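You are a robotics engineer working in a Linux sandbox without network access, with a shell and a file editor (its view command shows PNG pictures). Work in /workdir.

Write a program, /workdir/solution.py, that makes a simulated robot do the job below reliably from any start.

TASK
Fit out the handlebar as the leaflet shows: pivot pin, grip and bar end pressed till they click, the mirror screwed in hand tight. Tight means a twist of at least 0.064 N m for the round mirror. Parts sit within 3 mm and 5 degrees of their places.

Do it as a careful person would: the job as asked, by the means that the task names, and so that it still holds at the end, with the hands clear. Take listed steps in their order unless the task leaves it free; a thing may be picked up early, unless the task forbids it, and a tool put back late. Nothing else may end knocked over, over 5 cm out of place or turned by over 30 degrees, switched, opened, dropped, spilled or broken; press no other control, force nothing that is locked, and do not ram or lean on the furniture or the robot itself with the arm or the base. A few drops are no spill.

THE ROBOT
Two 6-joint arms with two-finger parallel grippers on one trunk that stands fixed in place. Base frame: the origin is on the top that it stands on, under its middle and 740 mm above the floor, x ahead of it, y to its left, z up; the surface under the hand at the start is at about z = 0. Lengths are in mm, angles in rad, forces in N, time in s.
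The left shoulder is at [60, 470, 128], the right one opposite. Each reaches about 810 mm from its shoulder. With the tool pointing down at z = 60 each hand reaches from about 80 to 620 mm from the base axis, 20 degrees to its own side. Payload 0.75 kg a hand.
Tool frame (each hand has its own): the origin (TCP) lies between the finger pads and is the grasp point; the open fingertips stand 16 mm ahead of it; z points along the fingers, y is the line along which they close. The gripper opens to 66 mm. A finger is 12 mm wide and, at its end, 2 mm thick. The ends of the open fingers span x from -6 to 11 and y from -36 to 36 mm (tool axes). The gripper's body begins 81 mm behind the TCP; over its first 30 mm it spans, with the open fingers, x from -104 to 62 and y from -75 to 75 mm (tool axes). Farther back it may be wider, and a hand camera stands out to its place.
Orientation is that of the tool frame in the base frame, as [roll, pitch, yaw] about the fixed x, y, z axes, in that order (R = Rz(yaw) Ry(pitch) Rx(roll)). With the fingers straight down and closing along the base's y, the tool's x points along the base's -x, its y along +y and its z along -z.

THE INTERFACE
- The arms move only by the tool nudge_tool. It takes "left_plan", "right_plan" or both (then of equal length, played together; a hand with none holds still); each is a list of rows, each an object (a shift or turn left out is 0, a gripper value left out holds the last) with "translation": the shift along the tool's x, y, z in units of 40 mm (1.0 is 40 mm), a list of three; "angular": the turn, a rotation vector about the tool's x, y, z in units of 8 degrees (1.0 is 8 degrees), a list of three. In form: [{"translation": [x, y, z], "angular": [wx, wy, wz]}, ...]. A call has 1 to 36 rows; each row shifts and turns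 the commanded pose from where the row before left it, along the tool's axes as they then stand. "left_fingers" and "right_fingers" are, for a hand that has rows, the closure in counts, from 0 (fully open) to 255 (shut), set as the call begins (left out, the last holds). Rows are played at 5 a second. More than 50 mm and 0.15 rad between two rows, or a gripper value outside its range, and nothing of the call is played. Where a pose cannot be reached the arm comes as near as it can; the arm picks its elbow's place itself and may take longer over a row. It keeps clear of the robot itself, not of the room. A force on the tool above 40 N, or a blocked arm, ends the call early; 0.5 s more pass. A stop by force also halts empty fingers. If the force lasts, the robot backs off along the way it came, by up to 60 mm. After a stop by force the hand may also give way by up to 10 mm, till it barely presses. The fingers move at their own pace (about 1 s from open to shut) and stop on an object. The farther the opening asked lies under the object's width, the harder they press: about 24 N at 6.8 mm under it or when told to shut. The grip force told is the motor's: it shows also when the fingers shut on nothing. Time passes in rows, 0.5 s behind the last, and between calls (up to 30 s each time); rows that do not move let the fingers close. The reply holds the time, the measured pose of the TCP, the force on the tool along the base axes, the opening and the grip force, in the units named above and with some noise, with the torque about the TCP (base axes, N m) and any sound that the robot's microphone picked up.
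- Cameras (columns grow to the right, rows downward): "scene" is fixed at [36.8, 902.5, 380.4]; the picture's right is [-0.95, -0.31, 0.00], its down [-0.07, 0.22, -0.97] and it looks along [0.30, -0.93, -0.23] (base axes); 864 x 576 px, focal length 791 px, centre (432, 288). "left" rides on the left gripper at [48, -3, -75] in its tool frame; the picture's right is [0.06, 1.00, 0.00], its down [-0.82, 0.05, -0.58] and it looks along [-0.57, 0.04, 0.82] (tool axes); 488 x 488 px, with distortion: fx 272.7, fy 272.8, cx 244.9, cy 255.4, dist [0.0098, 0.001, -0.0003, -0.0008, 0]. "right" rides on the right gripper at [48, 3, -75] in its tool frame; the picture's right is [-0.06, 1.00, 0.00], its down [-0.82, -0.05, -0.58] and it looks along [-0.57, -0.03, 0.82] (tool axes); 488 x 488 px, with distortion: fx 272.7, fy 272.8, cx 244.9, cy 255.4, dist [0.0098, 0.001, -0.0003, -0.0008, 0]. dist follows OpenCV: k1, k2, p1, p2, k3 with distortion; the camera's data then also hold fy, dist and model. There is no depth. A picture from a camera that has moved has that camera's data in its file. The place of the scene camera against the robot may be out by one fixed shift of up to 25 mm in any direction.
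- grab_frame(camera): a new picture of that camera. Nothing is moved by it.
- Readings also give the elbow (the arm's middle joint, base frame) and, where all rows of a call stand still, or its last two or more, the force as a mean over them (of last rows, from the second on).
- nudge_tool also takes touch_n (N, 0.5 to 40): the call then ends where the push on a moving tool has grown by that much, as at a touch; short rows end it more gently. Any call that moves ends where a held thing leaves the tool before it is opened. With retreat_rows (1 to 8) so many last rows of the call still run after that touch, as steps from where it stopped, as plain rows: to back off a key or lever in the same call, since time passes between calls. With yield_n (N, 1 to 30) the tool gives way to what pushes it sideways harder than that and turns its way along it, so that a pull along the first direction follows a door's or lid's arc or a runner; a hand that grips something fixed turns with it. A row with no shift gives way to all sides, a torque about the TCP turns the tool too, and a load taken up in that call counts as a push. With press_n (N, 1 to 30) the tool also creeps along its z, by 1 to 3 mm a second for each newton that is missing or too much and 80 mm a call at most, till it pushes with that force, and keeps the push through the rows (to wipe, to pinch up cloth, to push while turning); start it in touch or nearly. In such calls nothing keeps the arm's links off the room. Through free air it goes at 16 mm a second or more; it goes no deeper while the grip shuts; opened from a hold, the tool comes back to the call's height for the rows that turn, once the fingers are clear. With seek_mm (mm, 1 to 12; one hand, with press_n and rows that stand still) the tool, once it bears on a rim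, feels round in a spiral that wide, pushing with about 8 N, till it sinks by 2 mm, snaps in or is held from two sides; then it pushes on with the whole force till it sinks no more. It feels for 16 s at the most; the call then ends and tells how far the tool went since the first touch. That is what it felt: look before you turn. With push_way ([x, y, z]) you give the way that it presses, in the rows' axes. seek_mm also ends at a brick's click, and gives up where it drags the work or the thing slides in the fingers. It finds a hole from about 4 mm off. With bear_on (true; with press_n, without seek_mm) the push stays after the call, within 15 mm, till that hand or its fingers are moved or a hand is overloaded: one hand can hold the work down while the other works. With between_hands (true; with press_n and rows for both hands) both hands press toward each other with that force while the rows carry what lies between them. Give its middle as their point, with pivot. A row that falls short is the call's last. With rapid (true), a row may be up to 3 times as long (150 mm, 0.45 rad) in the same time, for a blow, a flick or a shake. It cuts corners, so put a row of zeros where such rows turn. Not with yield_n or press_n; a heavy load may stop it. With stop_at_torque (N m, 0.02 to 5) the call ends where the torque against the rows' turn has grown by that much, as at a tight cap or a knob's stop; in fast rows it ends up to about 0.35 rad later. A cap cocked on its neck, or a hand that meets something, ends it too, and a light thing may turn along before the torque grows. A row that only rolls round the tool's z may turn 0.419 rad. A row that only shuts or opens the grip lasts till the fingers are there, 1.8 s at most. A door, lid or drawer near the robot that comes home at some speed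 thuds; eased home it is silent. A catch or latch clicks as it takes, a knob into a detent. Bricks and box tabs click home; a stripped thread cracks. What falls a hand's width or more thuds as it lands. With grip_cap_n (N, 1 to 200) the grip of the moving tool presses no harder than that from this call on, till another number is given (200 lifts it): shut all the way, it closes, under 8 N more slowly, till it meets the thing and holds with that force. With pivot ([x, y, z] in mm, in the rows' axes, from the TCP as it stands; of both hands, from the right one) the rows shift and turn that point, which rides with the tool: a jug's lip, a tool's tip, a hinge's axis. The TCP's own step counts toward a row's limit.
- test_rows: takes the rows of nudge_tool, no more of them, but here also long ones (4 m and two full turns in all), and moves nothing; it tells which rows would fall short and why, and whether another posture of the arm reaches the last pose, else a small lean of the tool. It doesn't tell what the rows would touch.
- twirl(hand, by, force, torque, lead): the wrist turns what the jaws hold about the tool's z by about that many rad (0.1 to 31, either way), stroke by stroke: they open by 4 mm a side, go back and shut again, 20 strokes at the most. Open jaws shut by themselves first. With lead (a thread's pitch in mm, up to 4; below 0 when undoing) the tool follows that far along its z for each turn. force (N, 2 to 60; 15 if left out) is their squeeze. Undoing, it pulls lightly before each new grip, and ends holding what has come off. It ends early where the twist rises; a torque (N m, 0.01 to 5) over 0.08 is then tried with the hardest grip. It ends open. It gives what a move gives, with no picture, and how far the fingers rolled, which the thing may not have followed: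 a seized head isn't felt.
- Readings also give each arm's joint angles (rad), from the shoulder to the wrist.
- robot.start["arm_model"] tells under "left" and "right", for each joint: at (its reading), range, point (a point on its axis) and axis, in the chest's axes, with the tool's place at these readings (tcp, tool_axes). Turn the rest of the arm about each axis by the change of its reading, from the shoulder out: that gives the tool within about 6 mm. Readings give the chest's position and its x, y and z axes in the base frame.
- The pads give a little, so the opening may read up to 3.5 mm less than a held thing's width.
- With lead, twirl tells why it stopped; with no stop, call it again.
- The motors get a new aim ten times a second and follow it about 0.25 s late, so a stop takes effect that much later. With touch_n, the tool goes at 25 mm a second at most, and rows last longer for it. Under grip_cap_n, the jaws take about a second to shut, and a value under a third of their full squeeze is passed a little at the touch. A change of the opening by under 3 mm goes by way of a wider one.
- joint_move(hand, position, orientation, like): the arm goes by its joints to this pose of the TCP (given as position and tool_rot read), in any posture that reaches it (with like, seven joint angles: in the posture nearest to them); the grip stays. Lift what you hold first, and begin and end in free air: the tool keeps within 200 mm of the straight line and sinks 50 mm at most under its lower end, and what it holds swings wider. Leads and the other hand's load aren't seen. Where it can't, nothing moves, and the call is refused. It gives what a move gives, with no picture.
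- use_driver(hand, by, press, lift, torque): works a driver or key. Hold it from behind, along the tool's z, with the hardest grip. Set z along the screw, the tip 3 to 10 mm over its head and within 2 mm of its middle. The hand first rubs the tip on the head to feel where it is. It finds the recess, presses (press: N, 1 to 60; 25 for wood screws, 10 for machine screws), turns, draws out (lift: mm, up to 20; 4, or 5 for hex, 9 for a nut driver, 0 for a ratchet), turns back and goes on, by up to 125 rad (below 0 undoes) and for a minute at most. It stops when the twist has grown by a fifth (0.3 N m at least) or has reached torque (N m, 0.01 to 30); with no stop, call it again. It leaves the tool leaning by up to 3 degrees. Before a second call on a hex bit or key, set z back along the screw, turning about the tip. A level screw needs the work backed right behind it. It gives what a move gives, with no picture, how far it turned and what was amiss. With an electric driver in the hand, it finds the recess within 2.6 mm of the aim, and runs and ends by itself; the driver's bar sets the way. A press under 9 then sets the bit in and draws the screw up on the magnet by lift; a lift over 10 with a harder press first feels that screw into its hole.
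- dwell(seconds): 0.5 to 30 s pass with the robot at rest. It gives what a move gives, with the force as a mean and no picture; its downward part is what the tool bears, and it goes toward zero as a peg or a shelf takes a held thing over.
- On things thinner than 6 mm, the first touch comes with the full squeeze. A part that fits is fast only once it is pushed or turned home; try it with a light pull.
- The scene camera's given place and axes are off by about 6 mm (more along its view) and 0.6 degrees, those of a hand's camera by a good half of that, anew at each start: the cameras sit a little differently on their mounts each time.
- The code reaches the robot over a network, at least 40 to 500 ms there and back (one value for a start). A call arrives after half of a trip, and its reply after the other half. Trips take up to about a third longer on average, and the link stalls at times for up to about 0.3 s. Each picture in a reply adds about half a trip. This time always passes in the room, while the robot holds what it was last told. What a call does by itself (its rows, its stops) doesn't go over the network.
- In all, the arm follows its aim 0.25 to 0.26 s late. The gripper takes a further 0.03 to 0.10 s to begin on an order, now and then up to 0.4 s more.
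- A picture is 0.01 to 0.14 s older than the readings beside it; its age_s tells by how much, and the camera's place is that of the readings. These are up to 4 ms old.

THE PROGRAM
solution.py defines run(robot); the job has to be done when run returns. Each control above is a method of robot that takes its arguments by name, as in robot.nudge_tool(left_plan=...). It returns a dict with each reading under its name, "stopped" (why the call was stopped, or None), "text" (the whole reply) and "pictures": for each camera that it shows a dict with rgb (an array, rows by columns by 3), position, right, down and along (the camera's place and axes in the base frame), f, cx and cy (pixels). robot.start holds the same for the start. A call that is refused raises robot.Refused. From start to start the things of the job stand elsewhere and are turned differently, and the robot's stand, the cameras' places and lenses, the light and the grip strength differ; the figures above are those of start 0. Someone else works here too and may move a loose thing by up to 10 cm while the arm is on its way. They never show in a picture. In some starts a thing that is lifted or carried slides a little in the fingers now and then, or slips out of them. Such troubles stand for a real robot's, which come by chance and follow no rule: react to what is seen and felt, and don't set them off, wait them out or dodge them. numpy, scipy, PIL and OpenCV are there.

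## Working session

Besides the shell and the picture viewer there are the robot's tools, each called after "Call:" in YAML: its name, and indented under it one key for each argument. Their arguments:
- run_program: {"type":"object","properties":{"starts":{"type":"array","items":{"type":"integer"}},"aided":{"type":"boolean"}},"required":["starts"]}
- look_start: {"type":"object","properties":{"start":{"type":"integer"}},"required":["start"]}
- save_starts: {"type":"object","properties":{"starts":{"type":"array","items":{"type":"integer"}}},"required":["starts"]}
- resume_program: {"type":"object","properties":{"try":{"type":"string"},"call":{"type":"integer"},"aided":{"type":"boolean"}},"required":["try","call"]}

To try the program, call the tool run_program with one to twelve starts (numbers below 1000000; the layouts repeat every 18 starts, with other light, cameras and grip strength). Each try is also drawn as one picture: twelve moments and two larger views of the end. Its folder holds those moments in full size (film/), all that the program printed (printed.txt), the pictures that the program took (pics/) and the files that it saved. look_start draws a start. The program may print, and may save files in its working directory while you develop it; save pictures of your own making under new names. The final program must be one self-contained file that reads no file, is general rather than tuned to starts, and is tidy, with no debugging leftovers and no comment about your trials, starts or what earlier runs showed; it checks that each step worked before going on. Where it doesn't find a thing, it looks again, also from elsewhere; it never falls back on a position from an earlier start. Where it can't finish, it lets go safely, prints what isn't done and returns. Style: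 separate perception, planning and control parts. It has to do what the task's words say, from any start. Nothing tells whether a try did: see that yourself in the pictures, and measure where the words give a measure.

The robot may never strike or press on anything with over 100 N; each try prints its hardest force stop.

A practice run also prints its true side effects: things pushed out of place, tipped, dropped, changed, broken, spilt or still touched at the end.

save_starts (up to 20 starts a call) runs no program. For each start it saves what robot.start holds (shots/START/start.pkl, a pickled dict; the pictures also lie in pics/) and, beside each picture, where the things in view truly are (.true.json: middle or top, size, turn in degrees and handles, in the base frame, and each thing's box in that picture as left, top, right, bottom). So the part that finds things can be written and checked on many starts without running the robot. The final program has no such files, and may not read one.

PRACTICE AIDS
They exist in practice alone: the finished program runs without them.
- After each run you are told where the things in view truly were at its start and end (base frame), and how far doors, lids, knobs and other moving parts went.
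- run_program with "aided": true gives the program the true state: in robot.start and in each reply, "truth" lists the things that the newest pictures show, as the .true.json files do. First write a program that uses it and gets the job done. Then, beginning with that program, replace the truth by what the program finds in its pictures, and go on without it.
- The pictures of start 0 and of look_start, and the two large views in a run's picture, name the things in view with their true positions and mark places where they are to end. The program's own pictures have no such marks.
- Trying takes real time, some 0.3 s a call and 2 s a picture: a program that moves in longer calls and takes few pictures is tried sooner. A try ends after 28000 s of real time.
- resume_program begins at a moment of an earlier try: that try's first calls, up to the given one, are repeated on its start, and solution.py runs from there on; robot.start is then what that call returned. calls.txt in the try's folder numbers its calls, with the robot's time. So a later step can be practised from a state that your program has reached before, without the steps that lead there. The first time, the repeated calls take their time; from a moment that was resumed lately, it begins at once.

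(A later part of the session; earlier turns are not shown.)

Call:
run_program:
  starts: [76,77,78,79,80,81,82,83,84,85,86,87]
  aided: true

```text
start 76: the program ran to its end; ended at 628 s after 266 calls; force stops 0; side effects: none; picture: runs/035_start76/film.png
truly, at the start (base frame, mm): handlebar stub middle [275.0, -51.0, 57.0], turned -146.0 degrees; brake lever middle [301.0, 270.0, 22.0], turned -55.0 degrees; blue thrust ring middle [201.0, -306.0, 30.0], turned -49.0 degrees; throttle tube middle [281.0, -358.0, 31.0], turned -67.0 degrees; pivot pin middle [183.0, 99.0, 17.0], turned -53.0 degrees; hand grip middle [366.0, -349.0, 35.0], turned 104.0 degrees; red bar end middle [211.0, -408.0, 29.0], turned 95.0 degrees; round mirror middle [407.0, 269.0, 95.0], turned -101.0 degrees; grip board middle [301.0, -357.0, 12.0], turned -85.0 degrees; lever board middle [323.0, 285.0, 17.0], turned -101.0 degrees; teal t-shirt middle [213.0, 732.0, 40.0], its own corners (two of the hem, then the upper outer ends) [[278.0, 752.0, 6.0], [266.0, 762.0, 6.0], [298.0, 727.0, 5.0], [249.0, 847.0, 44.0]], the middle of its top edge [165.0, 764.0, 80.0], 12% lying open; washing basket middle [343.0, 734.0, 43.0], turned -90.0 degrees; teal t-shirt middle [465.0, 742.0, 38.0], its own corners (two of the hem, then the upper outer ends) [[337.0, 791.0, 6.0], [407.0, 634.0, 6.0], [484.0, 661.0, 18.0], [428.0, 795.0, 5.0]], the middle of its top edge [508.0, 660.0, 8.0], 13% lying open
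truly, at the end (base frame, mm): handlebar stub middle [262.0, -4.0, 57.0], turned -98.0 degrees; brake lever middle [301.0, 271.0, 22.0], turned -55.0 degrees; blue thrust ring middle [201.0, -306.0, 30.0], turned -49.0 degrees; throttle tube middle [281.0, -358.0, 31.0], turned -67.0 degrees; pivot pin middle [183.0, 99.0, 17.0], turned -53.0 degrees; hand grip middle [366.0, -349.0, 35.0], turned 104.0 degrees; red bar end middle [211.0, -408.0, 29.0], turned 95.0 degrees; round mirror middle [273.0, 69.0, 185.0], turned -98.0 degrees; grip board middle [301.0, -357.0, 12.0], turned -85.0 degrees; lever board middle [323.0, 285.0, 17.0], turned -100.0 degrees
[0] VARIANT ('D', 0)
[64] DROP at [398. 259.  48.]
fit the mirror: let go on purpose
[158] entered at -0.2 d 5.0 wrist -2.42 depth 6.2
[264] facing 0.2
The handlebar is fitted out.

start 77: the program ran to its end; ended at 596 s after 278 calls; force stops 0; side effects: none; picture: runs/035_start77/film.png
truly, at the start (base frame, mm): handlebar stub middle [378.0, 99.0, 57.0], turned -8.0 degrees; brake lever middle [348.0, 365.0, 24.0], turned 101.0 degrees; blue thrust ring middle [250.0, -280.0, 30.0], turned -33.0 degrees; throttle tube middle [341.0, -308.0, 31.0], turned -52.0 degrees; pivot pin middle [526.0, 302.0, 17.0], turned 145.0 degrees; hand grip middle [420.0, -277.0, 35.0], turned 119.0 degrees; red bar end middle [287.0, -375.0, 29.0], turned 111.0 degrees; round mirror middle [464.0, 312.0, 95.0], turned -90.0 degrees; grip board middle [360.0, -302.0, 12.0], turned -69.0 degrees; lever board middle [378.0, 312.0, 17.0], turned -90.0 degrees; handlebar leaflet middle [675.0, 43.0, 133.0], turned -89.0 degrees
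truly, at the end (base frame, mm): handlebar stub middle [249.0, -7.0, 57.0], turned -85.0 degrees; brake lever middle [348.0, 365.0, 24.0], turned 100.0 degrees; blue thrust ring middle [250.0, -280.0, 30.0], turned -33.0 degrees; throttle tube middle [341.0, -308.0, 31.0], turned -52.0 degrees; pivot pin middle [526.0, 302.0, 17.0], turned 145.0 degrees; hand grip middle [420.0, -277.0, 35.0], turned 119.0 degrees; red bar end middle [287.0, -375.0, 29.0], turned 111.0 degrees; round mirror middle [243.0, 66.0, 185.0], turned -100.0 degrees; grip board middle [360.0, -302.0, 12.0], turned -69.0 degrees; lever board middle [378.0, 312.0, 17.0], turned -90.0 degrees
[0] VARIANT ('D', 0.3)
[64] DROP at [427. 228.  97.]
fit the mirror: let go on purpose
[155] entered at 0.4 d 4.9 wrist 0.34 depth 5.7
[276] facing -15.9
The handlebar is fitted out.

start 78: the program ran to its end; ended at 541 s after 244 calls; force stops 0; side effects: none; picture: runs/035_start78/film.png
truly, at the start (base frame, mm): handlebar stub middle [301.0, -11.0, 57.0], turned 66.0 degrees; brake lever middle [200.0, 259.0, 11.0], turned -128.0 degrees; blue thrust ring middle [306.0, -261.0, 30.0], turned -65.0 degrees; throttle tube middle [368.0, -334.0, 31.0], turned -84.0 degrees; pivot pin middle [308.0, 314.0, 26.0], turned 49.0 degrees; hand grip middle [452.0, -349.0, 35.0], turned 87.0 degrees; red bar end middle [287.0, -361.0, 29.0], turned 79.0 degrees; round mirror middle [451.0, 322.0, 95.0], turned -88.0 degrees; grip board middle [388.0, -338.0, 12.0], turned -101.0 degrees; lever board middle [365.0, 318.0, 17.0], turned -88.0 degrees; handlebar leaflet middle [667.0, 0.0, 133.0], turned -91.0 degrees
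truly, at the end (base frame, mm): handlebar stub middle [251.0, -7.0, 57.0], turned -84.0 degrees; brake lever middle [200.0, 259.0, 11.0], turned -128.0 degrees; blue thrust ring middle [306.0, -261.0, 30.0], turned -65.0 degrees; throttle tube middle [368.0, -334.0, 31.0], turned -84.0 degrees; pivot pin middle [308.0, 314.0, 26.0], turned 49.0 degrees; hand grip middle [452.0, -349.0, 35.0], turned 87.0 degrees; red bar end middle [287.0, -361.0, 29.0], turned 79.0 degrees; round mirror middle [244.0, 67.0, 185.0], turned -85.0 degrees; grip board middle [388.0, -338.0, 12.0], turned -101.0 degrees; lever board middle [365.0, 318.0, 17.0], turned -88.0 degrees
[0] VARIANT ('S', 20)
[82] SUNK from 6.5 to 23.4 at width 18.5
[129] entered at -0.4 d 4.3 wrist 0.28 depth 32.0
[242] facing -0.3
The handlebar is fitted out.

start 79: the program ran to its end; ended at 425 s after 194 calls; force stops 0; side effects: none; picture: runs/035_start79/film.png
truly, at the start (base frame, mm): handlebar stub middle [341.0, 74.0, 57.0], turned 12.0 degrees; brake lever middle [254.0, 338.0, 15.0], turned -98.0 degrees; blue thrust ring middle [278.0, -246.0, 30.0], turned -48.0 degrees; throttle tube middle [359.0, -296.0, 31.0], turned -66.0 degrees; pivot pin middle [506.0, 211.0, 17.0], turned -77.0 degrees; hand grip middle [444.0, -286.0, 35.0], turned 105.0 degrees; red bar end middle [290.0, -347.0, 29.0], turned 97.0 degrees; round mirror middle [455.0, 308.0, 95.0], turned -98.0 degrees; grip board middle [379.0, -295.0, 12.0], turned -83.0 degrees; lever board middle [370.0, 320.0, 17.0], turned -98.0 degrees; handlebar leaflet middle [655.0, 19.0, 133.0], turned -90.0 degrees
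truly, at the end (base frame, mm): handlebar stub middle [244.0, -8.0, 57.0], turned -87.0 degrees; brake lever middle [254.0, 338.0, 15.0], turned -98.0 degrees; blue thrust ring middle [278.0, -246.0, 30.0], turned -48.0 degrees; throttle tube middle [359.0, -296.0, 31.0], turned -66.0 degrees; pivot pin middle [506.0, 211.0, 17.0], turned -77.0 degrees; hand grip middle [444.0, -286.0, 35.0], turned 105.0 degrees; red bar end middle [290.0, -347.0, 29.0], turned 97.0 degrees; round mirror middle [241.0, 66.0, 185.0], turned -103.0 degrees; lever board middle [370.0, 320.0, 17.0], turned -98.0 degrees; grip board middle [379.0, -295.0, 12.0], turned -83.0 degrees
[0] VARIANT ('S', 31)
[57] SUNK from 7.1 to 33.7 at width 16.6
[84] entered at -0.1 d 4.8 wrist 0.28 depth 37.6
[191] facing -16.3
The handlebar is fitted out.

start 80: the program ran to its end; ended at 536 s after 241 calls; force stops 0; side effects: none; picture: runs/035_start80/film.png
truly, at the start (base frame, mm): handlebar stub middle [321.0, -41.0, 57.0], turned 45.0 degrees; blue thrust ring middle [273.0, -289.0, 30.0], turned -59.0 degrees; throttle tube middle [343.0, -355.0, 31.0], turned -78.0 degrees; pivot pin middle [296.0, 122.0, 17.0], turned 130.0 degrees; hand grip middle [427.0, -362.0, 35.0], turned 93.0 degrees; red bar end middle [264.0, -391.0, 29.0], turned 85.0 degrees; round mirror middle [435.0, 292.0, 95.0], turned -89.0 degrees; grip board middle [363.0, -357.0, 12.0], turned -95.0 degrees; lever board middle [349.0, 290.0, 17.0], turned -89.0 degrees; teal t-shirt middle [263.0, 782.0, 40.0], its own corners (two of the hem, then the upper outer ends) [[328.0, 802.0, 6.0], [316.0, 812.0, 6.0], [348.0, 777.0, 5.0], [299.0, 897.0, 44.0]], the middle of its top edge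 [215.0, 814.0, 80.0], 12% lying open; washing basket middle [393.0, 784.0, 43.0], turned -90.0 degrees
truly, at the end (base frame, mm): handlebar stub middle [233.0, -11.0, 57.0], turned -75.0 degrees; blue thrust ring middle [273.0, -289.0, 30.0], turned -59.0 degrees; throttle tube middle [343.0, -355.0, 31.0], turned -78.0 degrees; pivot pin middle [296.0, 122.0, 17.0], turned 130.0 degrees; hand grip middle [427.0, -362.0, 35.0], turned 93.0 degrees; red bar end middle [264.0, -391.0, 29.0], turned 85.0 degrees; round mirror middle [215.0, 60.0, 185.0], turned -90.0 degrees; grip board middle [363.0, -357.0, 12.0], turned -95.0 degrees; lever board middle [349.0, 290.0, 17.0], turned -89.0 degrees
[0] VARIANT ('T', 22)
[116] entered at 0.2 d 5.0 wrist 0.07 depth 22.7
[238] facing -14.5
The handlebar is fitted out.

start 81: the program ran to its end; ended at 535 s after 269 calls; force stops 0; side effects: none; picture: runs/035_start81/film.png
truly, at the start (base frame, mm): handlebar stub middle [424.0, -39.0, 57.0], turned 96.0 degrees; brake lever middle [254.0, 391.0, 14.0], turned -34.0 degrees; blue thrust ring middle [277.0, -287.0, 30.0], turned -58.0 degrees; throttle tube middle [348.0, -351.0, 31.0], turned -76.0 degrees; pivot pin middle [299.0, 28.0, 17.0], turned -50.0 degrees; hand grip middle [433.0, -356.0, 35.0], turned 95.0 degrees; red bar end middle [270.0, -389.0, 29.0], turned 86.0 degrees; round mirror middle [423.0, 316.0, 95.0], turned -100.0 degrees; grip board middle [368.0, -353.0, 12.0], turned -94.0 degrees; lever board middle [339.0, 332.0, 17.0], turned -100.0 degrees; teal t-shirt middle [263.0, 782.0, 40.0], its own corners (two of the hem, then the upper outer ends) [[328.0, 802.0, 6.0], [316.0, 812.0, 6.0], [348.0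, 777.0, 5.0], [299.0, 897.0, 44.0]], the middle of its top edge [215.0, 814.0, 80.0], 12% lying open; washing basket middle [393.0, 784.0, 43.0], turned -90.0 degrees
truly, at the end (base frame, mm): handlebar stub middle [210.0, -13.0, 57.0], turned -83.0 degrees; brake lever middle [254.0, 391.0, 14.0], turned -34.0 degrees; blue thrust ring middle [277.0, -287.0, 30.0], turned -58.0 degrees; throttle tube middle [348.0, -351.0, 31.0], turned -76.0 degrees; pivot pin middle [299.0, 28.0, 17.0], turned -50.0 degrees; hand grip middle [433.0, -356.0, 35.0], turned 95.0 degrees; red bar end middle [270.0, -389.0, 29.0], turned 86.0 degrees; round mirror middle [202.0, 60.0, 185.0], turned -98.0 degrees; lever board middle [339.0, 332.0, 17.0], turned -100.0 degrees; grip board middle [368.0, -353.0, 12.0], turned -94.0 degrees
[0] VARIANT ('T', 30)
[103] SUNK from 6.8 to 33.2 at width 16.7
[137] entered at -0.1 d 4.8 wrist 0.17 depth 36.4
[267] facing -15.6
The handlebar is fitted out.

start 82: the program ran to its end; ended at 606 s after 257 calls; force stops 0; side effects: none; picture: runs/035_start82/film.png
truly, at the start (base frame, mm): handlebar stub middle [328.0, -48.0, 57.0], turned -90.0 degrees; brake lever middle [141.0, 172.0, 6.0], turned -70.0 degrees; blue thrust ring middle [181.0, -341.0, 30.0], turned -35.0 degrees; throttle tube middle [271.0, -372.0, 31.0], turned -53.0 degrees; pivot pin middle [453.0, 64.0, 17.0], turned 176.0 degrees; hand grip middle [351.0, -343.0, 35.0], turned 118.0 degrees; red bar end middle [215.0, -437.0, 29.0], turned 110.0 degrees; round mirror middle [387.0, 296.0, 95.0], turned -89.0 degrees; grip board middle [290.0, -365.0, 12.0], turned -70.0 degrees; lever board middle [301.0, 294.0, 17.0], turned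 -89.0 degrees; teal t-shirt middle [465.0, 742.0, 38.0], its own corners (two of the hem, then the upper outer ends) [[337.0, 791.0, 6.0], [407.0, 634.0, 6.0], [484.0, 661.0, 18.0], [428.0, 795.0, 5.0]], the middle of its top edge [508.0, 660.0, 8.0], 13% lying open; washing basket middle [343.0, 734.0, 43.0], turned -90.0 degrees; teal t-shirt middle [213.0, 732.0, 40.0], its own corners (two of the hem, then the upper outer ends) [[278.0, 752.0, 6.0], [266.0, 762.0, 6.0], [298.0, 727.0, 5.0], [249.0, 847.0, 44.0]], the middle of its top edge [165.0, 764.0, 80.0], 12% lying open
truly, at the end (base frame, mm): handlebar stub middle [262.0, -12.0, 57.0], turned -94.0 degrees; brake lever middle [141.0, 172.0, 6.0], turned -70.0 degrees; blue thrust ring middle [181.0, -341.0, 30.0], turned -35.0 degrees; throttle tube middle [271.0, -372.0, 31.0], turned -53.0 degrees; pivot pin middle [453.0, 64.0, 17.0], turned 176.0 degrees; hand grip middle [351.0, -343.0, 35.0], turned 118.0 degrees; red bar end middle [215.0, -437.0, 29.0], turned 110.0 degrees; round mirror middle [268.0, 62.0, 185.0], turned -95.0 degrees; grip board middle [290.0, -365.0, 12.0], turned -70.0 degrees; lever board middle [301.0, 295.0, 17.0], turned -89.0 degrees
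[0] VARIANT ('D', 0)
[60] DROP at [384. 286.  43.]
fit the mirror: let go on purpose
[156] entered at 0.1 d 5.2 wrist -2.57 depth 4.9
[255] facing -1.3
The handlebar is fitted out.

start 83: the program ran to its end; ended at 542 s after 275 calls; force stops 0; side effects: none; picture: runs/035_start83/film.png
truly, at the start (base frame, mm): handlebar stub middle [199.0, -15.0, 57.0], turned -75.0 degrees; brake lever middle [339.0, 272.0, 15.0], turned -161.0 degrees; blue thrust ring middle [266.0, -268.0, 30.0], turned -45.0 degrees; throttle tube middle [349.0, -315.0, 31.0], turned -64.0 degrees; pivot pin middle [237.0, 235.0, 17.0], turned -148.0 degrees; hand grip middle [433.0, -301.0, 35.0], turned 107.0 degrees; red bar end middle [282.0, -369.0, 29.0], turned 99.0 degrees; round mirror middle [452.0, 353.0, 95.0], turned -79.0 degrees; grip board middle [369.0, -312.0, 12.0], turned -81.0 degrees; lever board middle [367.0, 338.0, 17.0], turned -79.0 degrees; washing basket middle [393.0, 784.0, 43.0], turned -90.0 degrees; teal t-shirt middle [515.0, 792.0, 38.0], its own corners (two of the hem, then the upper outer ends) [[387.0, 841.0, 6.0], [457.0, 684.0, 6.0], [534.0, 711.0, 18.0], [478.0, 845.0, 5.0]], the middle of its top edge [558.0, 710.0, 8.0], 13% lying open
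truly, at the end (base frame, mm): handlebar stub middle [247.0, -5.0, 57.0], turned -87.0 degrees; brake lever middle [337.0, 274.0, 15.0], turned -163.0 degrees; blue thrust ring middle [266.0, -268.0, 30.0], turned -45.0 degrees; throttle tube middle [349.0, -315.0, 31.0], turned -64.0 degrees; pivot pin middle [237.0, 235.0, 17.0], turned -148.0 degrees; hand grip middle [433.0, -301.0, 35.0], turned 107.0 degrees; red bar end middle [282.0, -369.0, 29.0], turned 99.0 degrees; round mirror middle [243.0, 69.0, 185.0], turned -87.0 degrees; lever board middle [367.0, 338.0, 17.0], turned -79.0 degrees; grip board middle [369.0, -312.0, 12.0], turned -81.0 degrees
[0] VARIANT ('D', 0.3)
[66] DROP at [432. 242. 102.]
fit the mirror: let go on purpose
[159] entered at 0.4 d 5.2 wrist 0.45 depth 4.8
[273] facing -0.4
The handlebar is fitted out.

start 84: the program ran to its end; ended at 488 s after 236 calls; force stops 0; side effects: none; picture: runs/035_start84/film.png
truly, at the start (base frame, mm): handlebar stub middle [350.0, -8.0, 57.0], turned 95.0 degrees; brake lever middle [255.0, 261.0, 15.0], turned -24.0 degrees; blue thrust ring middle [178.0, -352.0, 30.0], turned -42.0 degrees; throttle tube middle [265.0, -394.0, 31.0], turned -60.0 degrees; pivot pin middle [175.0, 131.0, 17.0], turned -22.0 degrees; hand grip middle [347.0, -375.0, 35.0], turned 111.0 degrees; red bar end middle [200.0, -452.0, 29.0], turned 102.0 degrees; round mirror middle [387.0, 295.0, 95.0], turned -92.0 degrees; grip board middle [284.0, -390.0, 12.0], turned -78.0 degrees; lever board middle [301.0, 298.0, 17.0], turned -92.0 degrees; teal t-shirt middle [213.0, 732.0, 40.0], its own corners (two of the hem, then the upper outer ends) [[278.0, 752.0, 6.0], [266.0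, 762.0, 6.0], [298.0, 727.0, 5.0], [249.0, 847.0, 44.0]], the middle of its top edge [165.0, 764.0, 80.0], 12% lying open; washing basket middle [343.0, 734.0, 43.0], turned -90.0 degrees; teal t-shirt middle [465.0, 742.0, 38.0], its own corners (two of the hem, then the upper outer ends) [[337.0, 791.0, 6.0], [407.0, 634.0, 6.0], [484.0, 661.0, 18.0], [428.0, 795.0, 5.0]], the middle of its top edge [508.0, 660.0, 8.0], 13% lying open
truly, at the end (base frame, mm): handlebar stub middle [267.0, -10.0, 57.0], turned -94.0 degrees; brake lever middle [255.0, 261.0, 15.0], turned -24.0 degrees; blue thrust ring middle [178.0, -352.0, 30.0], turned -42.0 degrees; throttle tube middle [265.0, -394.0, 31.0], turned -60.0 degrees; pivot pin middle [175.0, 131.0, 17.0], turned -22.0 degrees; hand grip middle [347.0, -375.0, 35.0], turned 111.0 degrees; red bar end middle [200.0, -452.0, 29.0], turned 102.0 degrees; round mirror middle [273.0, 64.0, 185.0], turned -94.0 degrees; grip board middle [284.0, -390.0, 12.0], turned -78.0 degrees; lever board middle [301.0, 298.0, 17.0], turned -92.0 degrees; teal t-shirt middle [213.0, 732.0, 40.0], its own corners (two of the hem, then the upper outer ends) [[278.0, 752.0, 6.0], [266.0, 762.0, 6.0], [298.0, 727.0, 5.0], [249.0, 847.0, 44.0]], the middle of its top edge [165.0, 764.0, 80.0], 12% lying open; washing basket middle [343.0, 734.0, 43.0], turned -90.0 degrees
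[0] VARIANT ('S', 20)
[113] entered at -0.1 d 4.9 wrist 0.55 depth 24.5
[234] facing -0.3
The handlebar is fitted out.

start 85: the program ran to its end; ended at 471 s after 213 calls; force stops 0; side effects: none; picture: runs/035_start85/film.png
truly, at the start (base frame, mm): handlebar stub middle [297.0, -26.0, 57.0], turned -136.0 degrees; brake lever middle [198.0, 349.0, 14.0], turned 67.0 degrees; blue thrust ring middle [181.0, -261.0, 30.0], turned -52.0 degrees; throttle tube middle [259.0, -317.0, 31.0], turned -70.0 degrees; pivot pin middle [355.0, 140.0, 17.0], turned -8.0 degrees; hand grip middle [344.0, -312.0, 35.0], turned 101.0 degrees; red bar end middle [186.0, -363.0, 29.0], turned 93.0 degrees; round mirror middle [374.0, 311.0, 95.0], turned -81.0 degrees; grip board middle [279.0, -316.0, 12.0], turned -87.0 degrees; lever board middle [289.0, 299.0, 17.0], turned -81.0 degrees; handlebar leaflet middle [630.0, 67.0, 133.0], turned -90.0 degrees
truly, at the end (base frame, mm): handlebar stub middle [256.0, -14.0, 57.0], turned -86.0 degrees; brake lever middle [198.0, 349.0, 14.0], turned 67.0 degrees; blue thrust ring middle [181.0, -261.0, 30.0], turned -52.0 degrees; throttle tube middle [259.0, -317.0, 31.0], turned -70.0 degrees; pivot pin middle [355.0, 140.0, 17.0], turned -8.0 degrees; hand grip middle [344.0, -312.0, 35.0], turned 101.0 degrees; red bar end middle [186.0, -363.0, 29.0], turned 93.0 degrees; round mirror middle [251.0, 59.0, 185.0], turned -86.0 degrees; grip board middle [279.0, -316.0, 12.0], turned -87.0 degrees; lever board middle [289.0, 299.0, 17.0], turned -81.0 degrees; washing basket middle [343.0, 734.0, 43.0], turned -90.0 degrees
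[0] VARIANT ('S', 31)
[56] SUNK from 6.0 to 32.8 at width 16.8
[90] entered at -0.1 d 4.8 wrist 0.34 depth 36.9
[210] facing -0.2
The handlebar is fitted out.

start 86: the program ran to its end; ended at 470 s after 213 calls; force stops 0; side effects: none; picture: runs/035_start86/film.png
truly, at the start (base frame, mm): handlebar stub middle [273.0, -34.0, 57.0], turned -140.0 degrees; brake lever middle [190.0, 301.0, 14.0], turned 133.0 degrees; blue thrust ring middle [197.0, -340.0, 30.0], turned -53.0 degrees; throttle tube middle [273.0, -398.0, 31.0], turned -72.0 degrees; pivot pin middle [452.0, 204.0, 26.0], turned 78.0 degrees; hand grip middle [358.0, -396.0, 35.0], turned 99.0 degrees; red bar end middle [199.0, -442.0, 29.0], turned 91.0 degrees; round mirror middle [403.0, 282.0, 95.0], turned -88.0 degrees; grip board middle [293.0, -398.0, 12.0], turned -89.0 degrees; lever board middle [317.0, 279.0, 17.0], turned -88.0 degrees; handlebar leaflet middle [579.0, -122.0, 133.0], turned -91.0 degrees; teal t-shirt middle [465.0, 742.0, 38.0], its own corners (two of the hem, then the upper outer ends) [[337.0, 791.0, 6.0], [407.0, 634.0, 6.0], [484.0, 661.0, 18.0], [428.0, 795.0, 5.0]], the middle of its top edge [508.0, 660.0, 8.0], 13% lying open; washing basket middle [343.0, 734.0, 43.0], turned -90.0 degrees; teal t-shirt middle [213.0, 732.0, 40.0], its own corners (two of the hem, then the upper outer ends) [[278.0, 752.0, 6.0], [266.0, 762.0, 6.0], [298.0, 727.0, 5.0], [249.0, 847.0, 44.0]], the middle of its top edge [165.0, 764.0, 80.0], 12% lying open
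truly, at the end (base frame, mm): handlebar stub middle [253.0, -10.0, 57.0], turned -90.0 degrees; brake lever middle [190.0, 301.0, 14.0], turned 133.0 degrees; blue thrust ring middle [197.0, -340.0, 30.0], turned -53.0 degrees; throttle tube middle [273.0, -398.0, 31.0], turned -72.0 degrees; pivot pin middle [452.0, 204.0, 26.0], turned 78.0 degrees; hand grip middle [358.0, -396.0, 35.0], turned 99.0 degrees; red bar end middle [199.0, -442.0, 29.0], turned 91.0 degrees; round mirror middle [254.0, 64.0, 185.0], turned -89.0 degrees; grip board middle [293.0, -398.0, 12.0], turned -89.0 degrees; lever board middle [317.0, 279.0, 17.0], turned -88.0 degrees; handlebar leaflet middle [579.0, -122.0, 133.0], turned -91.0 degrees; teal t-shirt middle [213.0, 732.0, 40.0], its own corners (two of the hem, then the upper outer ends) [[278.0, 752.0, 6.0], [266.0, 762.0, 6.0], [298.0, 727.0, 5.0], [249.0, 847.0, 44.0]], the middle of its top edge [165.0, 764.0, 80.0], 12% lying open; washing basket middle [343.0, 734.0, 43.0], turned -90.0 degrees
[0] VARIANT ('T', 22)
[64] SUNK from 6.1 to 51.5 at width 10.8
[91] entered at 0.8 d 4.6 wrist 0.30 depth 48.9
[211] facing 0.7
The handlebar is fitted out.

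start 87: the program ran to its end; ended at 465 s after 230 calls; force stops 0; side effects: none; picture: runs/035_start87/film.png
truly, at the start (base frame, mm): handlebar stub middle [359.0, -52.0, 57.0], turned -32.0 degrees; brake lever middle [392.0, 400.0, 15.0], turned -91.0 degrees; blue thrust ring middle [257.0, -254.0, 30.0], turned -63.0 degrees; throttle tube middle [322.0, -324.0, 31.0], turned -81.0 degrees; pivot pin middle [263.0, 365.0, 26.0], turned 121.0 degrees; hand grip middle [406.0, -336.0, 35.0], turned 90.0 degrees; red bar end middle [242.0, -355.0, 29.0], turned 81.0 degrees; round mirror middle [443.0, 308.0, 95.0], turned -111.0 degrees; grip board middle [342.0, -328.0, 12.0], turned -99.0 degrees; lever board middle [362.0, 339.0, 17.0], turned -111.0 degrees; handlebar leaflet middle [651.0, -53.0, 133.0], turned -92.0 degrees
truly, at the end (base frame, mm): handlebar stub middle [252.0, -15.0, 57.0], turned -87.0 degrees; brake lever middle [392.0, 400.0, 15.0], turned -91.0 degrees; blue thrust ring middle [257.0, -254.0, 30.0], turned -63.0 degrees; throttle tube middle [322.0, -324.0, 31.0], turned -81.0 degrees; pivot pin middle [263.0, 366.0, 26.0], turned 121.0 degrees; hand grip middle [406.0, -336.0, 35.0], turned 90.0 degrees; red bar end middle [242.0, -355.0, 29.0], turned 81.0 degrees; round mirror middle [248.0, 59.0, 185.0], turned -102.0 degrees; lever board middle [362.0, 339.0, 17.0], turned -111.0 degrees; grip board middle [342.0, -328.0, 12.0], turned -99.0 degrees
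[0] VARIANT ('T', 30)
[62] SUNK from 5.6 to 54.5 at width 9.5
[114] entered at 0.0 d 5.5 wrist 0.23 depth 51.8
[228] facing -15.4
The handlebar is fitted out.
```

```bash
cd /workdir; for r in 034_start{64..75} 035_start{76..87}; do f=runs/$r/log.txt; echo "== $r $(grep -h facing $f | tail -1 | sed 's/.*facing/facing/') | $(grep -h 'adv to 3.0 f 5' $f | tail -1 | sed 's/.*mirror d/d/') | $(grep -h 'turned \[' $f | head -1 | sed 's/.*turned//; s/ang.*F/F/')"; done
```

```text
== 034_start64 facing 0.0 | d 4.8 aside [ 0.6 -0.1  0. ] ang [ 0.2 -0.2  0. ] F [11.  3.  7.] w 19.8 |  [2.22 3.  ] False tz [-0.05 -0.62  0.02] mirror d 4.3 aside [-0.6  0.5  0. ] F [-8. -5. -1.] w 19.6
== 034_start65 facing 0.9 | d 5.7 aside [0.1 0.7 0. ] ang [ 0.3 -0.5  0. ] F [10.  4.  8.] w 19.3 |  [2.32 3.  ] False tz [0.31 0.01 0.07] mirror d 5.1 aside [1.  2.3 0. ] F [11.  4. -1.] w 19.3
== 034_start66 facing 0.5 | d 5.2 aside [0.5 0.  0. ] ang [ 0.1 -0.4  0. ] F [10.  7.  5.] w 19.5 |  [2.1 3. ] False tz [-0.01  0.03  0.01] mirror d 4.6 aside [1.3 1.  0. ] F [ 9.  6. -3.] w 19.5
== 034_start67 facing -0.3 | d 4.6 aside [-0.5  1.1  0. ] ang [ 0.6 -0.   0. ] F [-7. -2.  4.] w 19.4 |  [2.36 3.  ] False tz [-0.37  0.22  0.05] mirror d 4.3 aside [1.3 0.4 0. ] F [10.  4. -3.] w 19.4
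== 034_start68 facing 0.1 | d 4.7 aside [0.3 0.5 0. ] ang [ 0.5 -0.2  0. ] F [ 7.  4. 18.] w 19.4 |  [2.36 3.  ] False tz [ 0.02 -0.58  0.04] mirror d 4.2 aside [-0.8  1.5  0. ] F [-8. -5. -2.] w 19.4
== 034_start69 facing -0.9 | d 4.8 aside [-0.1  0.5  0. ] ang [ 0.2 -0.3  0. ] F [-2. -2.  6.] w 19.5 |  [2.37 3.  ] False tz [0.14 0.43 0.05] mirror d 4.5 aside [1.7 0.9 0. ] F [13.  5.  5.] w 19.5
== 034_start70 facing -0.1 | d 5.3 aside [1.7 0.5 0. ] ang [ 0.1 -0.9  0. ] F [10.  4.  1.] w 19.4 |  [2.42 3.  ] False tz [ 0.11 -0.3   0.01] mirror d 4.7 aside [ 0.5 -0.   0. ] F [-4. -2. -5.] w 19.4
== 034_start71 facing -0.2 | d 4.9 aside [-0.4  0.8  0. ] ang [0.3 0.1 0. ] F [10.  5.  9.] w 19.4 |  [2.25 3.  ] False tz [-0.08 -0.12  0.02] mirror d 4.2 aside [0.4 1.2 0. ] F [-4. -1.  5.] w 19.4
== 034_start72 facing -0.7 | d 4.7 aside [1.2 0.3 0. ] ang [ 0.2 -0.4  0. ] F [16.  1.  9.] w 19.4 |  [2.66 3.  ] False tz [-0.18 -0.22  0.07] mirror d 3.9 aside [0.9 0.4 0. ] F [-8. -1. -2.] w 19.4
== 034_start73 facing 0.6 | d 4.9 aside [ 0.8 -0.2  0. ] ang [-0.  -0.4  0. ] F [9. 7. 8.] w 19.4 |  [2.12 3.  ] False tz [-0.14 -0.36  0.07] mirror d 4.3 aside [ 0.4 -0.1  0. ] F [-5. -7. -2.] w 19.4
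== 034_start74 facing 1.0 | d 4.7 aside [ 1.1 -0.3  0. ] ang [ 0.1 -0.5  0. ] F [12.  5.  7.] w 19.2 |  [2.41 3.  ] False tz [-0.25 -0.25  0.04] mirror d 4.0 aside [-0.7 -0.6  0. ] F [-11.  -4.  -2.] w 19.2
== 034_start75 facing 0.3 | d 5.0 aside [1.1 0.4 0. ] ang [ 0.  -0.6  0. ] F [13.  6.  8.] w 19.5 |  [2.4 3. ] False tz [ 0.21 -0.12  0.06] mirror d 4.9 aside [ 1.3 -0.1  0. ] F [-5. -2.  0.] w 19.5
== 035_start76 facing 0.2 | d 4.9 aside [0.3 0.3 0. ] ang [ 0.  -0.1  0. ] F [9. 8. 7.] w 19.4 |  [5.17 3.  ] False tz [0.39 0.2  0.02] mirror d 3.7 aside [-0.3  0.7  0. ] F [11.  6.  5.] w 19.4
== 035_start77 facing -15.9 | d 4.9 aside [-0.6  0.8  0. ] ang [ 0.3 -0.1  0. ] F [-4. -1.  8.] w 19.5 |  [2.4 3. ] False tz [-0.12  0.12  0.02] mirror d 4.3 aside [0.3 0.7 0. ] F [10.  7.  3.] w 19.5
== 035_start78 facing -0.3 | d 4.1 aside [-0.5  0.8  0. ] ang [ 0.2 -0.   0. ] F [-9. -2.  4.] w 19.5 |  [5.58 3.  ] False tz [-0.01  0.14  0.03] mirror d 3.3 aside [-0.9 -0.2  0. ] F [ -7.  -3. -12.] w 19.5
== 035_start79 facing -16.3 | d 5.0 aside [-0.4 -0.5  0. ] ang [-0.2 -0.1  0. ] F [10.  4.  7.] w 19.8 |  [5.57 3.  ] False tz [0.26 0.07 0.03] mirror d 4.1 aside [-0.5  0.4  0. ] F [-2. -1. -4.] w 19.8
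== 035_start80 facing -14.5 | d 5.0 aside [ 1.1 -0.1  0. ] ang [ 0.  -0.5  0. ] F [ 5.  0. 18.] w 19.8 |  [2.65 3.  ] False tz [-0.2  -0.16  0.01] mirror d 4.3 aside [-0.4  0.6  0. ] F [-8. -0.  1.] w 19.8
== 035_start81 facing -15.6 | d 4.4 aside [ 0.3 -0.1  0. ] ang [-0.  0.  0.] F [9. 1. 7.] w 19.8 |  [2.55 3.  ] False tz [ 0.14 -0.04  0.  ] mirror d 3.5 aside [-2.   1.5  0. ] F [ 4.  2. -1.] w 19.8
== 035_start82 facing -1.3 | d 5.2 aside [0.4 0.3 0. ] ang [-0.  -0.3  0. ] F [12.  7.  7.] w 19.3 |  [5.32 3.  ] False tz [ 0.11 -0.23  0.06] mirror d 4.1 aside [-0.3  0.3  0. ] F [ 8.  6. -3.] w 19.3
== 035_start83 facing -0.4 | d 5.3 aside [0.6 0.5 0. ] ang [ 0.1 -0.3  0. ] F [10.  5.  3.] w 19.1 |  [2.3 3. ] False tz [ 0.01 -0.18  0.05] mirror d 4.8 aside [0.5 0.4 0. ] F [-0. -0. -8.] w 19.1
== 035_start84 facing -0.3 | d 4.9 aside [0.5 0.5 0. ] ang [ 0.2 -0.4  0. ] F [ 5.  3. 19.] w 19.6 |  [5.33 3.  ] False tz [0.11 0.03 0.  ] mirror d 4.2 aside [-0.  -0.1  0. ] F [ 2.  1. -2.] w 19.6
== 035_start85 facing -0.2 | d 4.8 aside [0.9 0.3 0. ] ang [ 0.1 -0.4  0. ] F [10.  4. 10.] w 19.9 |  [5.52 3.  ] False tz [0.36 0.12 0.  ] mirror d 3.9 aside [0.1 0.3 0. ] F [9. 3. 4.] w 19.9
== 035_start86 facing 0.7 | d 4.6 aside [0.7 0.5 0. ] ang [ 0.3 -0.5  0. ] F [ 6.  3. 20.] w 19.7 |  [5.47 3.  ] False tz [-0.32 -0.19  0.06] mirror d 3.7 aside [-0.3  0.   0. ] F [-7. -5.  0.] w 19.7
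== 035_start87 facing -15.4 | d 5.9 aside [0.2 0.4 0. ] ang [ 0.1 -0.3  0. ] F [11.  5.  8.] w 19.6 |  [5.55 3.  ] False tz [-0.15 -0.11  0.05] mirror d 4.6 aside [-0.6  1.2  0. ] F [ -5.  -1. -13.] w 19.6
```

```bash
cd /workdir; for r in 035_start{77,79,80,81,87,83,84,85,78,86}; do f=runs/$r/log.txt; echo "== $r $(grep -h facing $f | tail -1 | sed 's/.*facing/facing/')"; grep -v "call " $f | sed -n '/> pick_up mirror/,/turned \[/p' | grep -E "adv to|wiggled|regrip|> pick_up|PRINT" | cut -c1-130 | sed 's/ mirror//'; done
```

```text
== 035_start77 facing -15.9
[53 251s] > pick_up
[67 291s] PRINT fit the: let go on purpose
[86 353s] > pick_up
[113 448s] adv to 5.0 f 2 d 4.7 aside [0.1 0.1 0. ] ang [-0.2  0.1  0. ] F [2. 5. 9.] w 8.0
[120 464s] > pick_up
[152 572s] adv to 5.0 f 2 d 4.6 aside [-0.4  0.7  0. ] ang [ 0.5 -0.   0. ] F [12.  5.  2.] w 19.2
[156 583s] adv to 3.0 f 5 d 4.9 aside [-0.6  0.8  0. ] ang [ 0.3 -0.1  0. ] F [-4. -1.  8.] w 19.5
== 035_start79 facing -16.3
[47 225s] > pick_up
[81 357s] adv to 5.0 f 2 d 5.8 aside [-0.6  0.5  0. ] ang [0.1 0.1 0. ] F [13.  5.  5.] w 16.4
[84 362s] > regrip_mirror left
[93 387s] adv to 3.0 f 5 d 5.0 aside [-0.4 -0.5  0. ] ang [-0.2 -0.1  0. ] F [10.  4.  7.] w 19.8
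== 035_start80 facing -14.5
[71 317s] > pick_up
[111 481s] adv to 5.0 f 2 d 10.6 aside [1.8 0.2 0. ] ang [ 0.2 -0.9  0. ] F [ 4. -0. 19.] w 19.4
[112 493s] wiggled d 5.1 aside [0.1 0.2 0. ] ang [-0.1  0.2  0. ] F [-11.   1.  -6.] w 19.8
[113 495s] adv to 4.0 f 2 d 5.1 aside [2.2 0.  0. ] ang [-0.1 -0.8  0. ] F [13.  2.  6.] w 19.8
[116 502s] > regrip_mirror left
[125 524s] adv to 3.0 f 5 d 5.0 aside [ 1.1 -0.1  0. ] ang [ 0.  -0.5  0. ] F [ 5.  0. 18.] w 19.8
== 035_start81 facing -15.6
[90 373s] > pick_up
[134 519s] adv to 5.0 f 2 d 4.9 aside [-0.7 -0.4  0. ] ang [-0.3  0.2  0. ] F [11.  2.  5.] w 16.7
[137 524s] > regrip_mirror left
[146 546s] adv to 3.0 f 5 d 4.4 aside [ 0.3 -0.1  0. ] ang [-0.  0.  0.] F [9. 1. 7.] w 19.8
== 035_start87 facing -15.4
[47 201s] > pick_up
[84 328s] adv to 5.0 f 2 d 10.8 aside [1.2 0.1 0. ] ang [ 0.4 -0.6  0. ] F [9. 2. 8.] w 9.5
[85 339s] wiggled d 11.5 aside [-0.8 -0.7  0. ] ang [ 0.  -0.1  0. ] F [-8. -1.  0.] w 9.0
[86 343s] adv to 4.0 f 2 d 11.6 aside [1.4 0.2 0. ] ang [ 0.4 -1.   0. ] F [8. 2. 9.] w 9.0
[90 352s] adv to 17.0 f 0 d 14.5 aside [ 0.5 -0.   0. ] ang [-0.   0.3  0. ] F [-11.  -2.  -7.] w 9.0
[111 416s] adv to 5.0 f 2 d 6.2 aside [-0.1 -1.8  0. ] ang [-0.2 -0.   0. ] F [10.  2.  4.] w 8.7
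[114 421s] > regrip_mirror left
[123 443s] adv to 3.0 f 5 d 5.9 aside [0.2 0.4 0. ] ang [ 0.1 -0.3  0. ] F [11.  5.  8.] w 19.6
== 035_start83 facing -0.4
[57 225s] > pick_up
[69 259s] PRINT fit the: let go on purpose
[88 318s] > pick_up
[118 437s] adv to 5.0 f 2 d 5.7 aside [-0.  -0.2  0. ] ang [-0.   0.1  0. ] F [-1.  3.  7.] w 8.2
[125 451s] > pick_up
[156 559s] adv to 5.0 f 2 d 5.0 aside [-1.1  0.2  0. ] ang [-0.1  0.3  0. ] F [11.  5.  4.] w 19.1
[160 567s] adv to 3.0 f 5 d 5.3 aside [0.6 0.5 0. ] ang [ 0.1 -0.3  0. ] F [10.  5.  3.] w 19.1
== 035_start84 facing -0.3
[71 311s] > pick_up
[110 436s] adv to 5.0 f 2 d 4.7 aside [0.2 0.8 0. ] ang [0.2 0.  0. ] F [ 5.  3. 16.] w 19.3
[113 443s] > regrip_mirror left
[122 464s] adv to 3.0 f 5 d 4.9 aside [0.5 0.5 0. ] ang [ 0.2 -0.4  0. ] F [ 5.  3. 19.] w 19.6
== 035_start85 facing -0.2
[47 219s] > pick_up
[87 352s] adv to 5.0 f 2 d 5.2 aside [ 0.2 -0.5  0. ] ang [-0.1 -0.   0. ] F [12.  4.  6.] w 16.8
[90 359s] > regrip_mirror left
[99 388s] adv to 3.0 f 5 d 4.8 aside [0.9 0.3 0. ] ang [ 0.1 -0.4  0. ] F [10.  4. 10.] w 19.9
== 035_start78 facing -0.3
[67 293s] > pick_up
[100 427s] adv to 5.0 f 2 d 11.0 aside [-0.   0.2  0. ] ang [ 0.2 -0.4  0. ] F [10.  3.  9.] w 18.5
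[101 438s] wiggled d 11.1 aside [-1.3  0.9  0. ] ang [0.1 0.  0. ] F [-9. -2. -0.] w 18.5
[102 441s] adv to 4.0 f 2 d 11.0 aside [0.9 0.9 0. ] ang [ 0.2 -0.7  0. ] F [ 9.  4. 14.] w 18.5
[106 450s] adv to 17.0 f 0 d 14.3 aside [-0.5 -2.1  0. ] ang [-0.2  0.4  0. ] F [-1.  0. -5.] w 18.5
[126 508s] adv to 5.0 f 2 d 5.5 aside [-1.1  0.3  0. ] ang [0.1 0.2 0. ] F [10.  3.  5.] w 18.2
[129 516s] > regrip_mirror left
[138 543s] adv to 3.0 f 5 d 4.1 aside [-0.5  0.8  0. ] ang [ 0.2 -0.   0. ] F [-9. -2.  4.] w 19.5
== 035_start86 facing 0.7
[48 214s] > pick_up
[88 391s] adv to 5.0 f 2 d 4.7 aside [-0.6 -0.5  0. ] ang [0.  0.1 0. ] F [9. 2. 4.] w 10.7
[91 398s] > regrip_mirror left
[100 422s] adv to 3.0 f 5 d 4.6 aside [0.7 0.5 0. ] ang [ 0.3 -0.5  0. ] F [ 6.  3. 20.] w 19.7
```

```bash
cd /workdir; for r in 035_start77 035_start83 034_start67 034_start69; do echo == $r; n=$(grep -n 'adv to 3.0 f 5' runs/$r/log.txt | tail -1 | cut -d: -f1); sed -n "$((n-14)),$((n+3))p" runs/$r/log.txt | grep -v "see .* \(stub\|grip b\|lever b\)" | sed 's/ R \[.*//' | cut -c1-150; done
```

```text
== 035_start77
[151 569s]   see 151_r mirror OK sup 0.90 n 215 like 0.90  moved [-0.5  0.2 -0.3] [0.2 0.2 0.1]
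[151 569s] watched True mirror d 11.5 aside [-0.5  0.3  0. ] ang [0.7 0.3 0. ] F [6. 2. 2.] w 19.2
[152 572s]    call nudge_tool L [241.6, 68.1, 237.8] [6.1, -11.1, 1.7] 19.2
[152 572s] adv to 5.0 f 2 mirror d 4.6 aside [-0.4  0.7  0. ] ang [ 0.5 -0.   0. ] F [12.  5.  2.] w 19.2
[153 574s]    call dwell L [241.5, 68.1, 237.9] [3.8, -7.1, 0.8] 19.2
[155 579s]   see 155_r mirror OK sup 0.91 n 218 like 0.91  moved [-0.4  0.8  0.1] [0.4 0.1 0.2]
[155 579s] watched True mirror d 4.9 aside [-0.7  1.1  0. ] ang [0.8 0.  0. ] F [7. 3. 1.] w 19.2
[155 579s] entered at 0.4 d 4.9 wrist 0.34 depth 5.7
[155 579s] > screw_in left
[156 583s]    call nudge_tool L [242.2, 68.4, 238.0] [-1.2, 3.5, 7.5] 19.5
[156 583s] adv to 3.0 f 5 mirror d 4.9 aside [-0.6  0.8  0. ] ang [ 0.3 -0.1  0. ] F [-4. -1.  8.] w 19.5
[157 589s]    call nudge_tool L [241.6, 67.0, 237.8] [-2.7, 8.4, -3.5] 19.5
[158 593s]    call nudge_tool L [240.4, 66.7, 237.6] [-3.6, 9.2, -4.4] 19.5
[159 597s]    call nudge_tool L [239.6, 67.6, 237.2] [7.9, -9.0, 2.9] 19.5
== 035_start83
[155 556s]   see 155_r mirror OK sup 0.84 n 139 like 0.63  moved [-0.2 -0.2 -0.6] [-0.2  0.1  0.1]
[155 556s] watched True mirror d 12.5 aside [-0.5 -0.1  0. ] ang [-0.2  0.3  0. ] F [-3. -1. -4.] w 19.1
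[156 559s]    call nudge_tool L [255.1, 76.9, 235.8] [5.4, -11.1, 4.3] 19.1
[156 559s] adv to 5.0 f 2 mirror d 5.0 aside [-1.1  0.2  0. ] ang [-0.1  0.3  0. ] F [11.  5.  4.] w 19.1
[157 561s]    call dwell L [255.0, 76.9, 235.8] [4.5, -9.4, 3.6] 19.1
[159 564s]   see 159_r mirror OK sup 0.82 n 140 like 0.66  moved [ 0.3 -0.5  0.2] [-0.4  0.1  0.4]
[159 564s] watched True mirror d 5.2 aside [-0.7 -0.6  0. ] ang [-0.5  0.4  0. ] F [10.  4.  4.] w 19.1
[159 564s] entered at 0.4 d 5.2 wrist 0.45 depth 4.8
[159 564s] > screw_in left
[160 567s]    call nudge_tool L [254.9, 77.2, 235.8] [5.6, -9.4, 3.2] 19.1
[160 567s] adv to 3.0 f 5 mirror d 5.3 aside [0.6 0.5 0. ] ang [ 0.1 -0.3  0. ] F [10.  5.  3.] w 19.1
[161 570s]    call nudge_tool L [254.9, 76.4, 235.5] [5.6, -11.2, 4.7] 19.1
[162 575s]    call nudge_tool L [254.5, 76.3, 235.1] [4.8, -12.9, 4.7] 19.1
[163 580s]    call nudge_tool L [253.5, 76.2, 234.8] [-0.3, 0.1, -8.4] 19.1
== 034_start67
[73 310s]   see 073_r mirror OK sup 0.89 n 197 like 0.95  moved [-0.1  0.5 -0. ] [0.3 0.  0.3]
[73 310s] watched True mirror d 11.4 aside [-0.4  0.5  0. ] ang [0.3 0.1 0. ] F [4. 2. 0.] w 19.4
[74 312s]    call nudge_tool L [244.7, 61.4, 241.5] [5.6, -12.7, 6.1] 19.4
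[74 312s] adv to 5.0 f 2 mirror d 5.0 aside [-0.5 -0.1  0. ] ang [-0.  -0.1  0. ] F [13.  5.  6.] w 19.4
[75 314s]    call dwell L [244.7, 61.5, 241.5] [5.8, -12.5, 4.2] 19.4
[77 317s]   see 077_r mirror OK sup 0.87 n 206 like 0.91  moved [-0.   1.8 -0.1] [ 0.9 -0.   0.4]
[77 317s] watched True mirror d 4.9 aside [-0.6  1.5  0. ] ang [ 0.8 -0.1  0. ] F [13.  5.  4.] w 19.4
[77 317s] entered at 0.7 d 4.9 wrist 0.38 depth 6.6
[77 317s] > screw_in left
[78 319s]    call nudge_tool L [244.7, 61.3, 241.3] [-2.6, 6.9, 3.6] 19.4
[78 319s] adv to 3.0 f 5 mirror d 4.6 aside [-0.5  1.1  0. ] ang [ 0.6 -0.   0. ] F [-7. -2.  4.] w 19.4
[79 322s]    call nudge_tool L [244.4, 60.6, 241.2] [-1.3, 3.4, 4.6] 19.4
[80 325s]    call nudge_tool L [243.4, 60.6, 241.1] [7.4, -15.7, 7.2] 19.4
[81 328s]    call nudge_tool L [242.7, 61.0, 240.9] [4.6, -9.7, -2.7] 19.4
== 034_start69
[79 337s]   see 079_r mirror OK sup 0.87 n 183 like 0.96  moved [-0.4  0.4  0. ] [0.2 0.2 0.1]
[79 337s] watched True mirror d 11.2 aside [-0.6 -0.   0. ] ang [0.9 0.8 0. ] F [-3. -1. -5.] w 19.5
[80 339s]    call nudge_tool L [244.9, 43.6, 238.2] [4.5, -12.0, 4.6] 19.5
[80 339s] adv to 5.0 f 2 mirror d 5.1 aside [-0.8  0.4  0. ] ang [0.3 0.  0. ] F [12.  4.  5.] w 19.5
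[81 340s]    call dwell L [244.9, 43.6, 238.3] [4.3, -11.2, 3.4] 19.5
[83 345s]   see 083_r mirror OK sup 0.89 n 192 like 0.94  moved [-0.2  1.2 -0.1] [0.6 0.  0.2]
[83 345s] watched True mirror d 5.1 aside [-0.8  1.8  0. ] ang [0.9 0.  0. ] F [11.  4.  3.] w 19.5
[83 345s] entered at 0.3 d 5.1 wrist 0.37 depth 10.2
[83 345s] > screw_in left
[84 347s]    call nudge_tool L [245.3, 43.8, 238.0] [-2.2, 2.1, 6.3] 19.5
[84 347s] adv to 3.0 f 5 mirror d 4.8 aside [-0.1  0.5  0. ] ang [ 0.2 -0.3  0. ] F [-2. -2.  6.] w 19.5
[85 350s]    call nudge_tool L [244.4, 42.4, 237.6] [-3.4, 9.6, -0.4] 19.5
[86 354s]    call nudge_tool L [243.2, 42.1, 237.5] [1.4, 2.9, 5.4] 19.5
[87 357s]    call nudge_tool L [242.4, 42.9, 237.7] [5.8, -12.5, 5.1] 19.5
```

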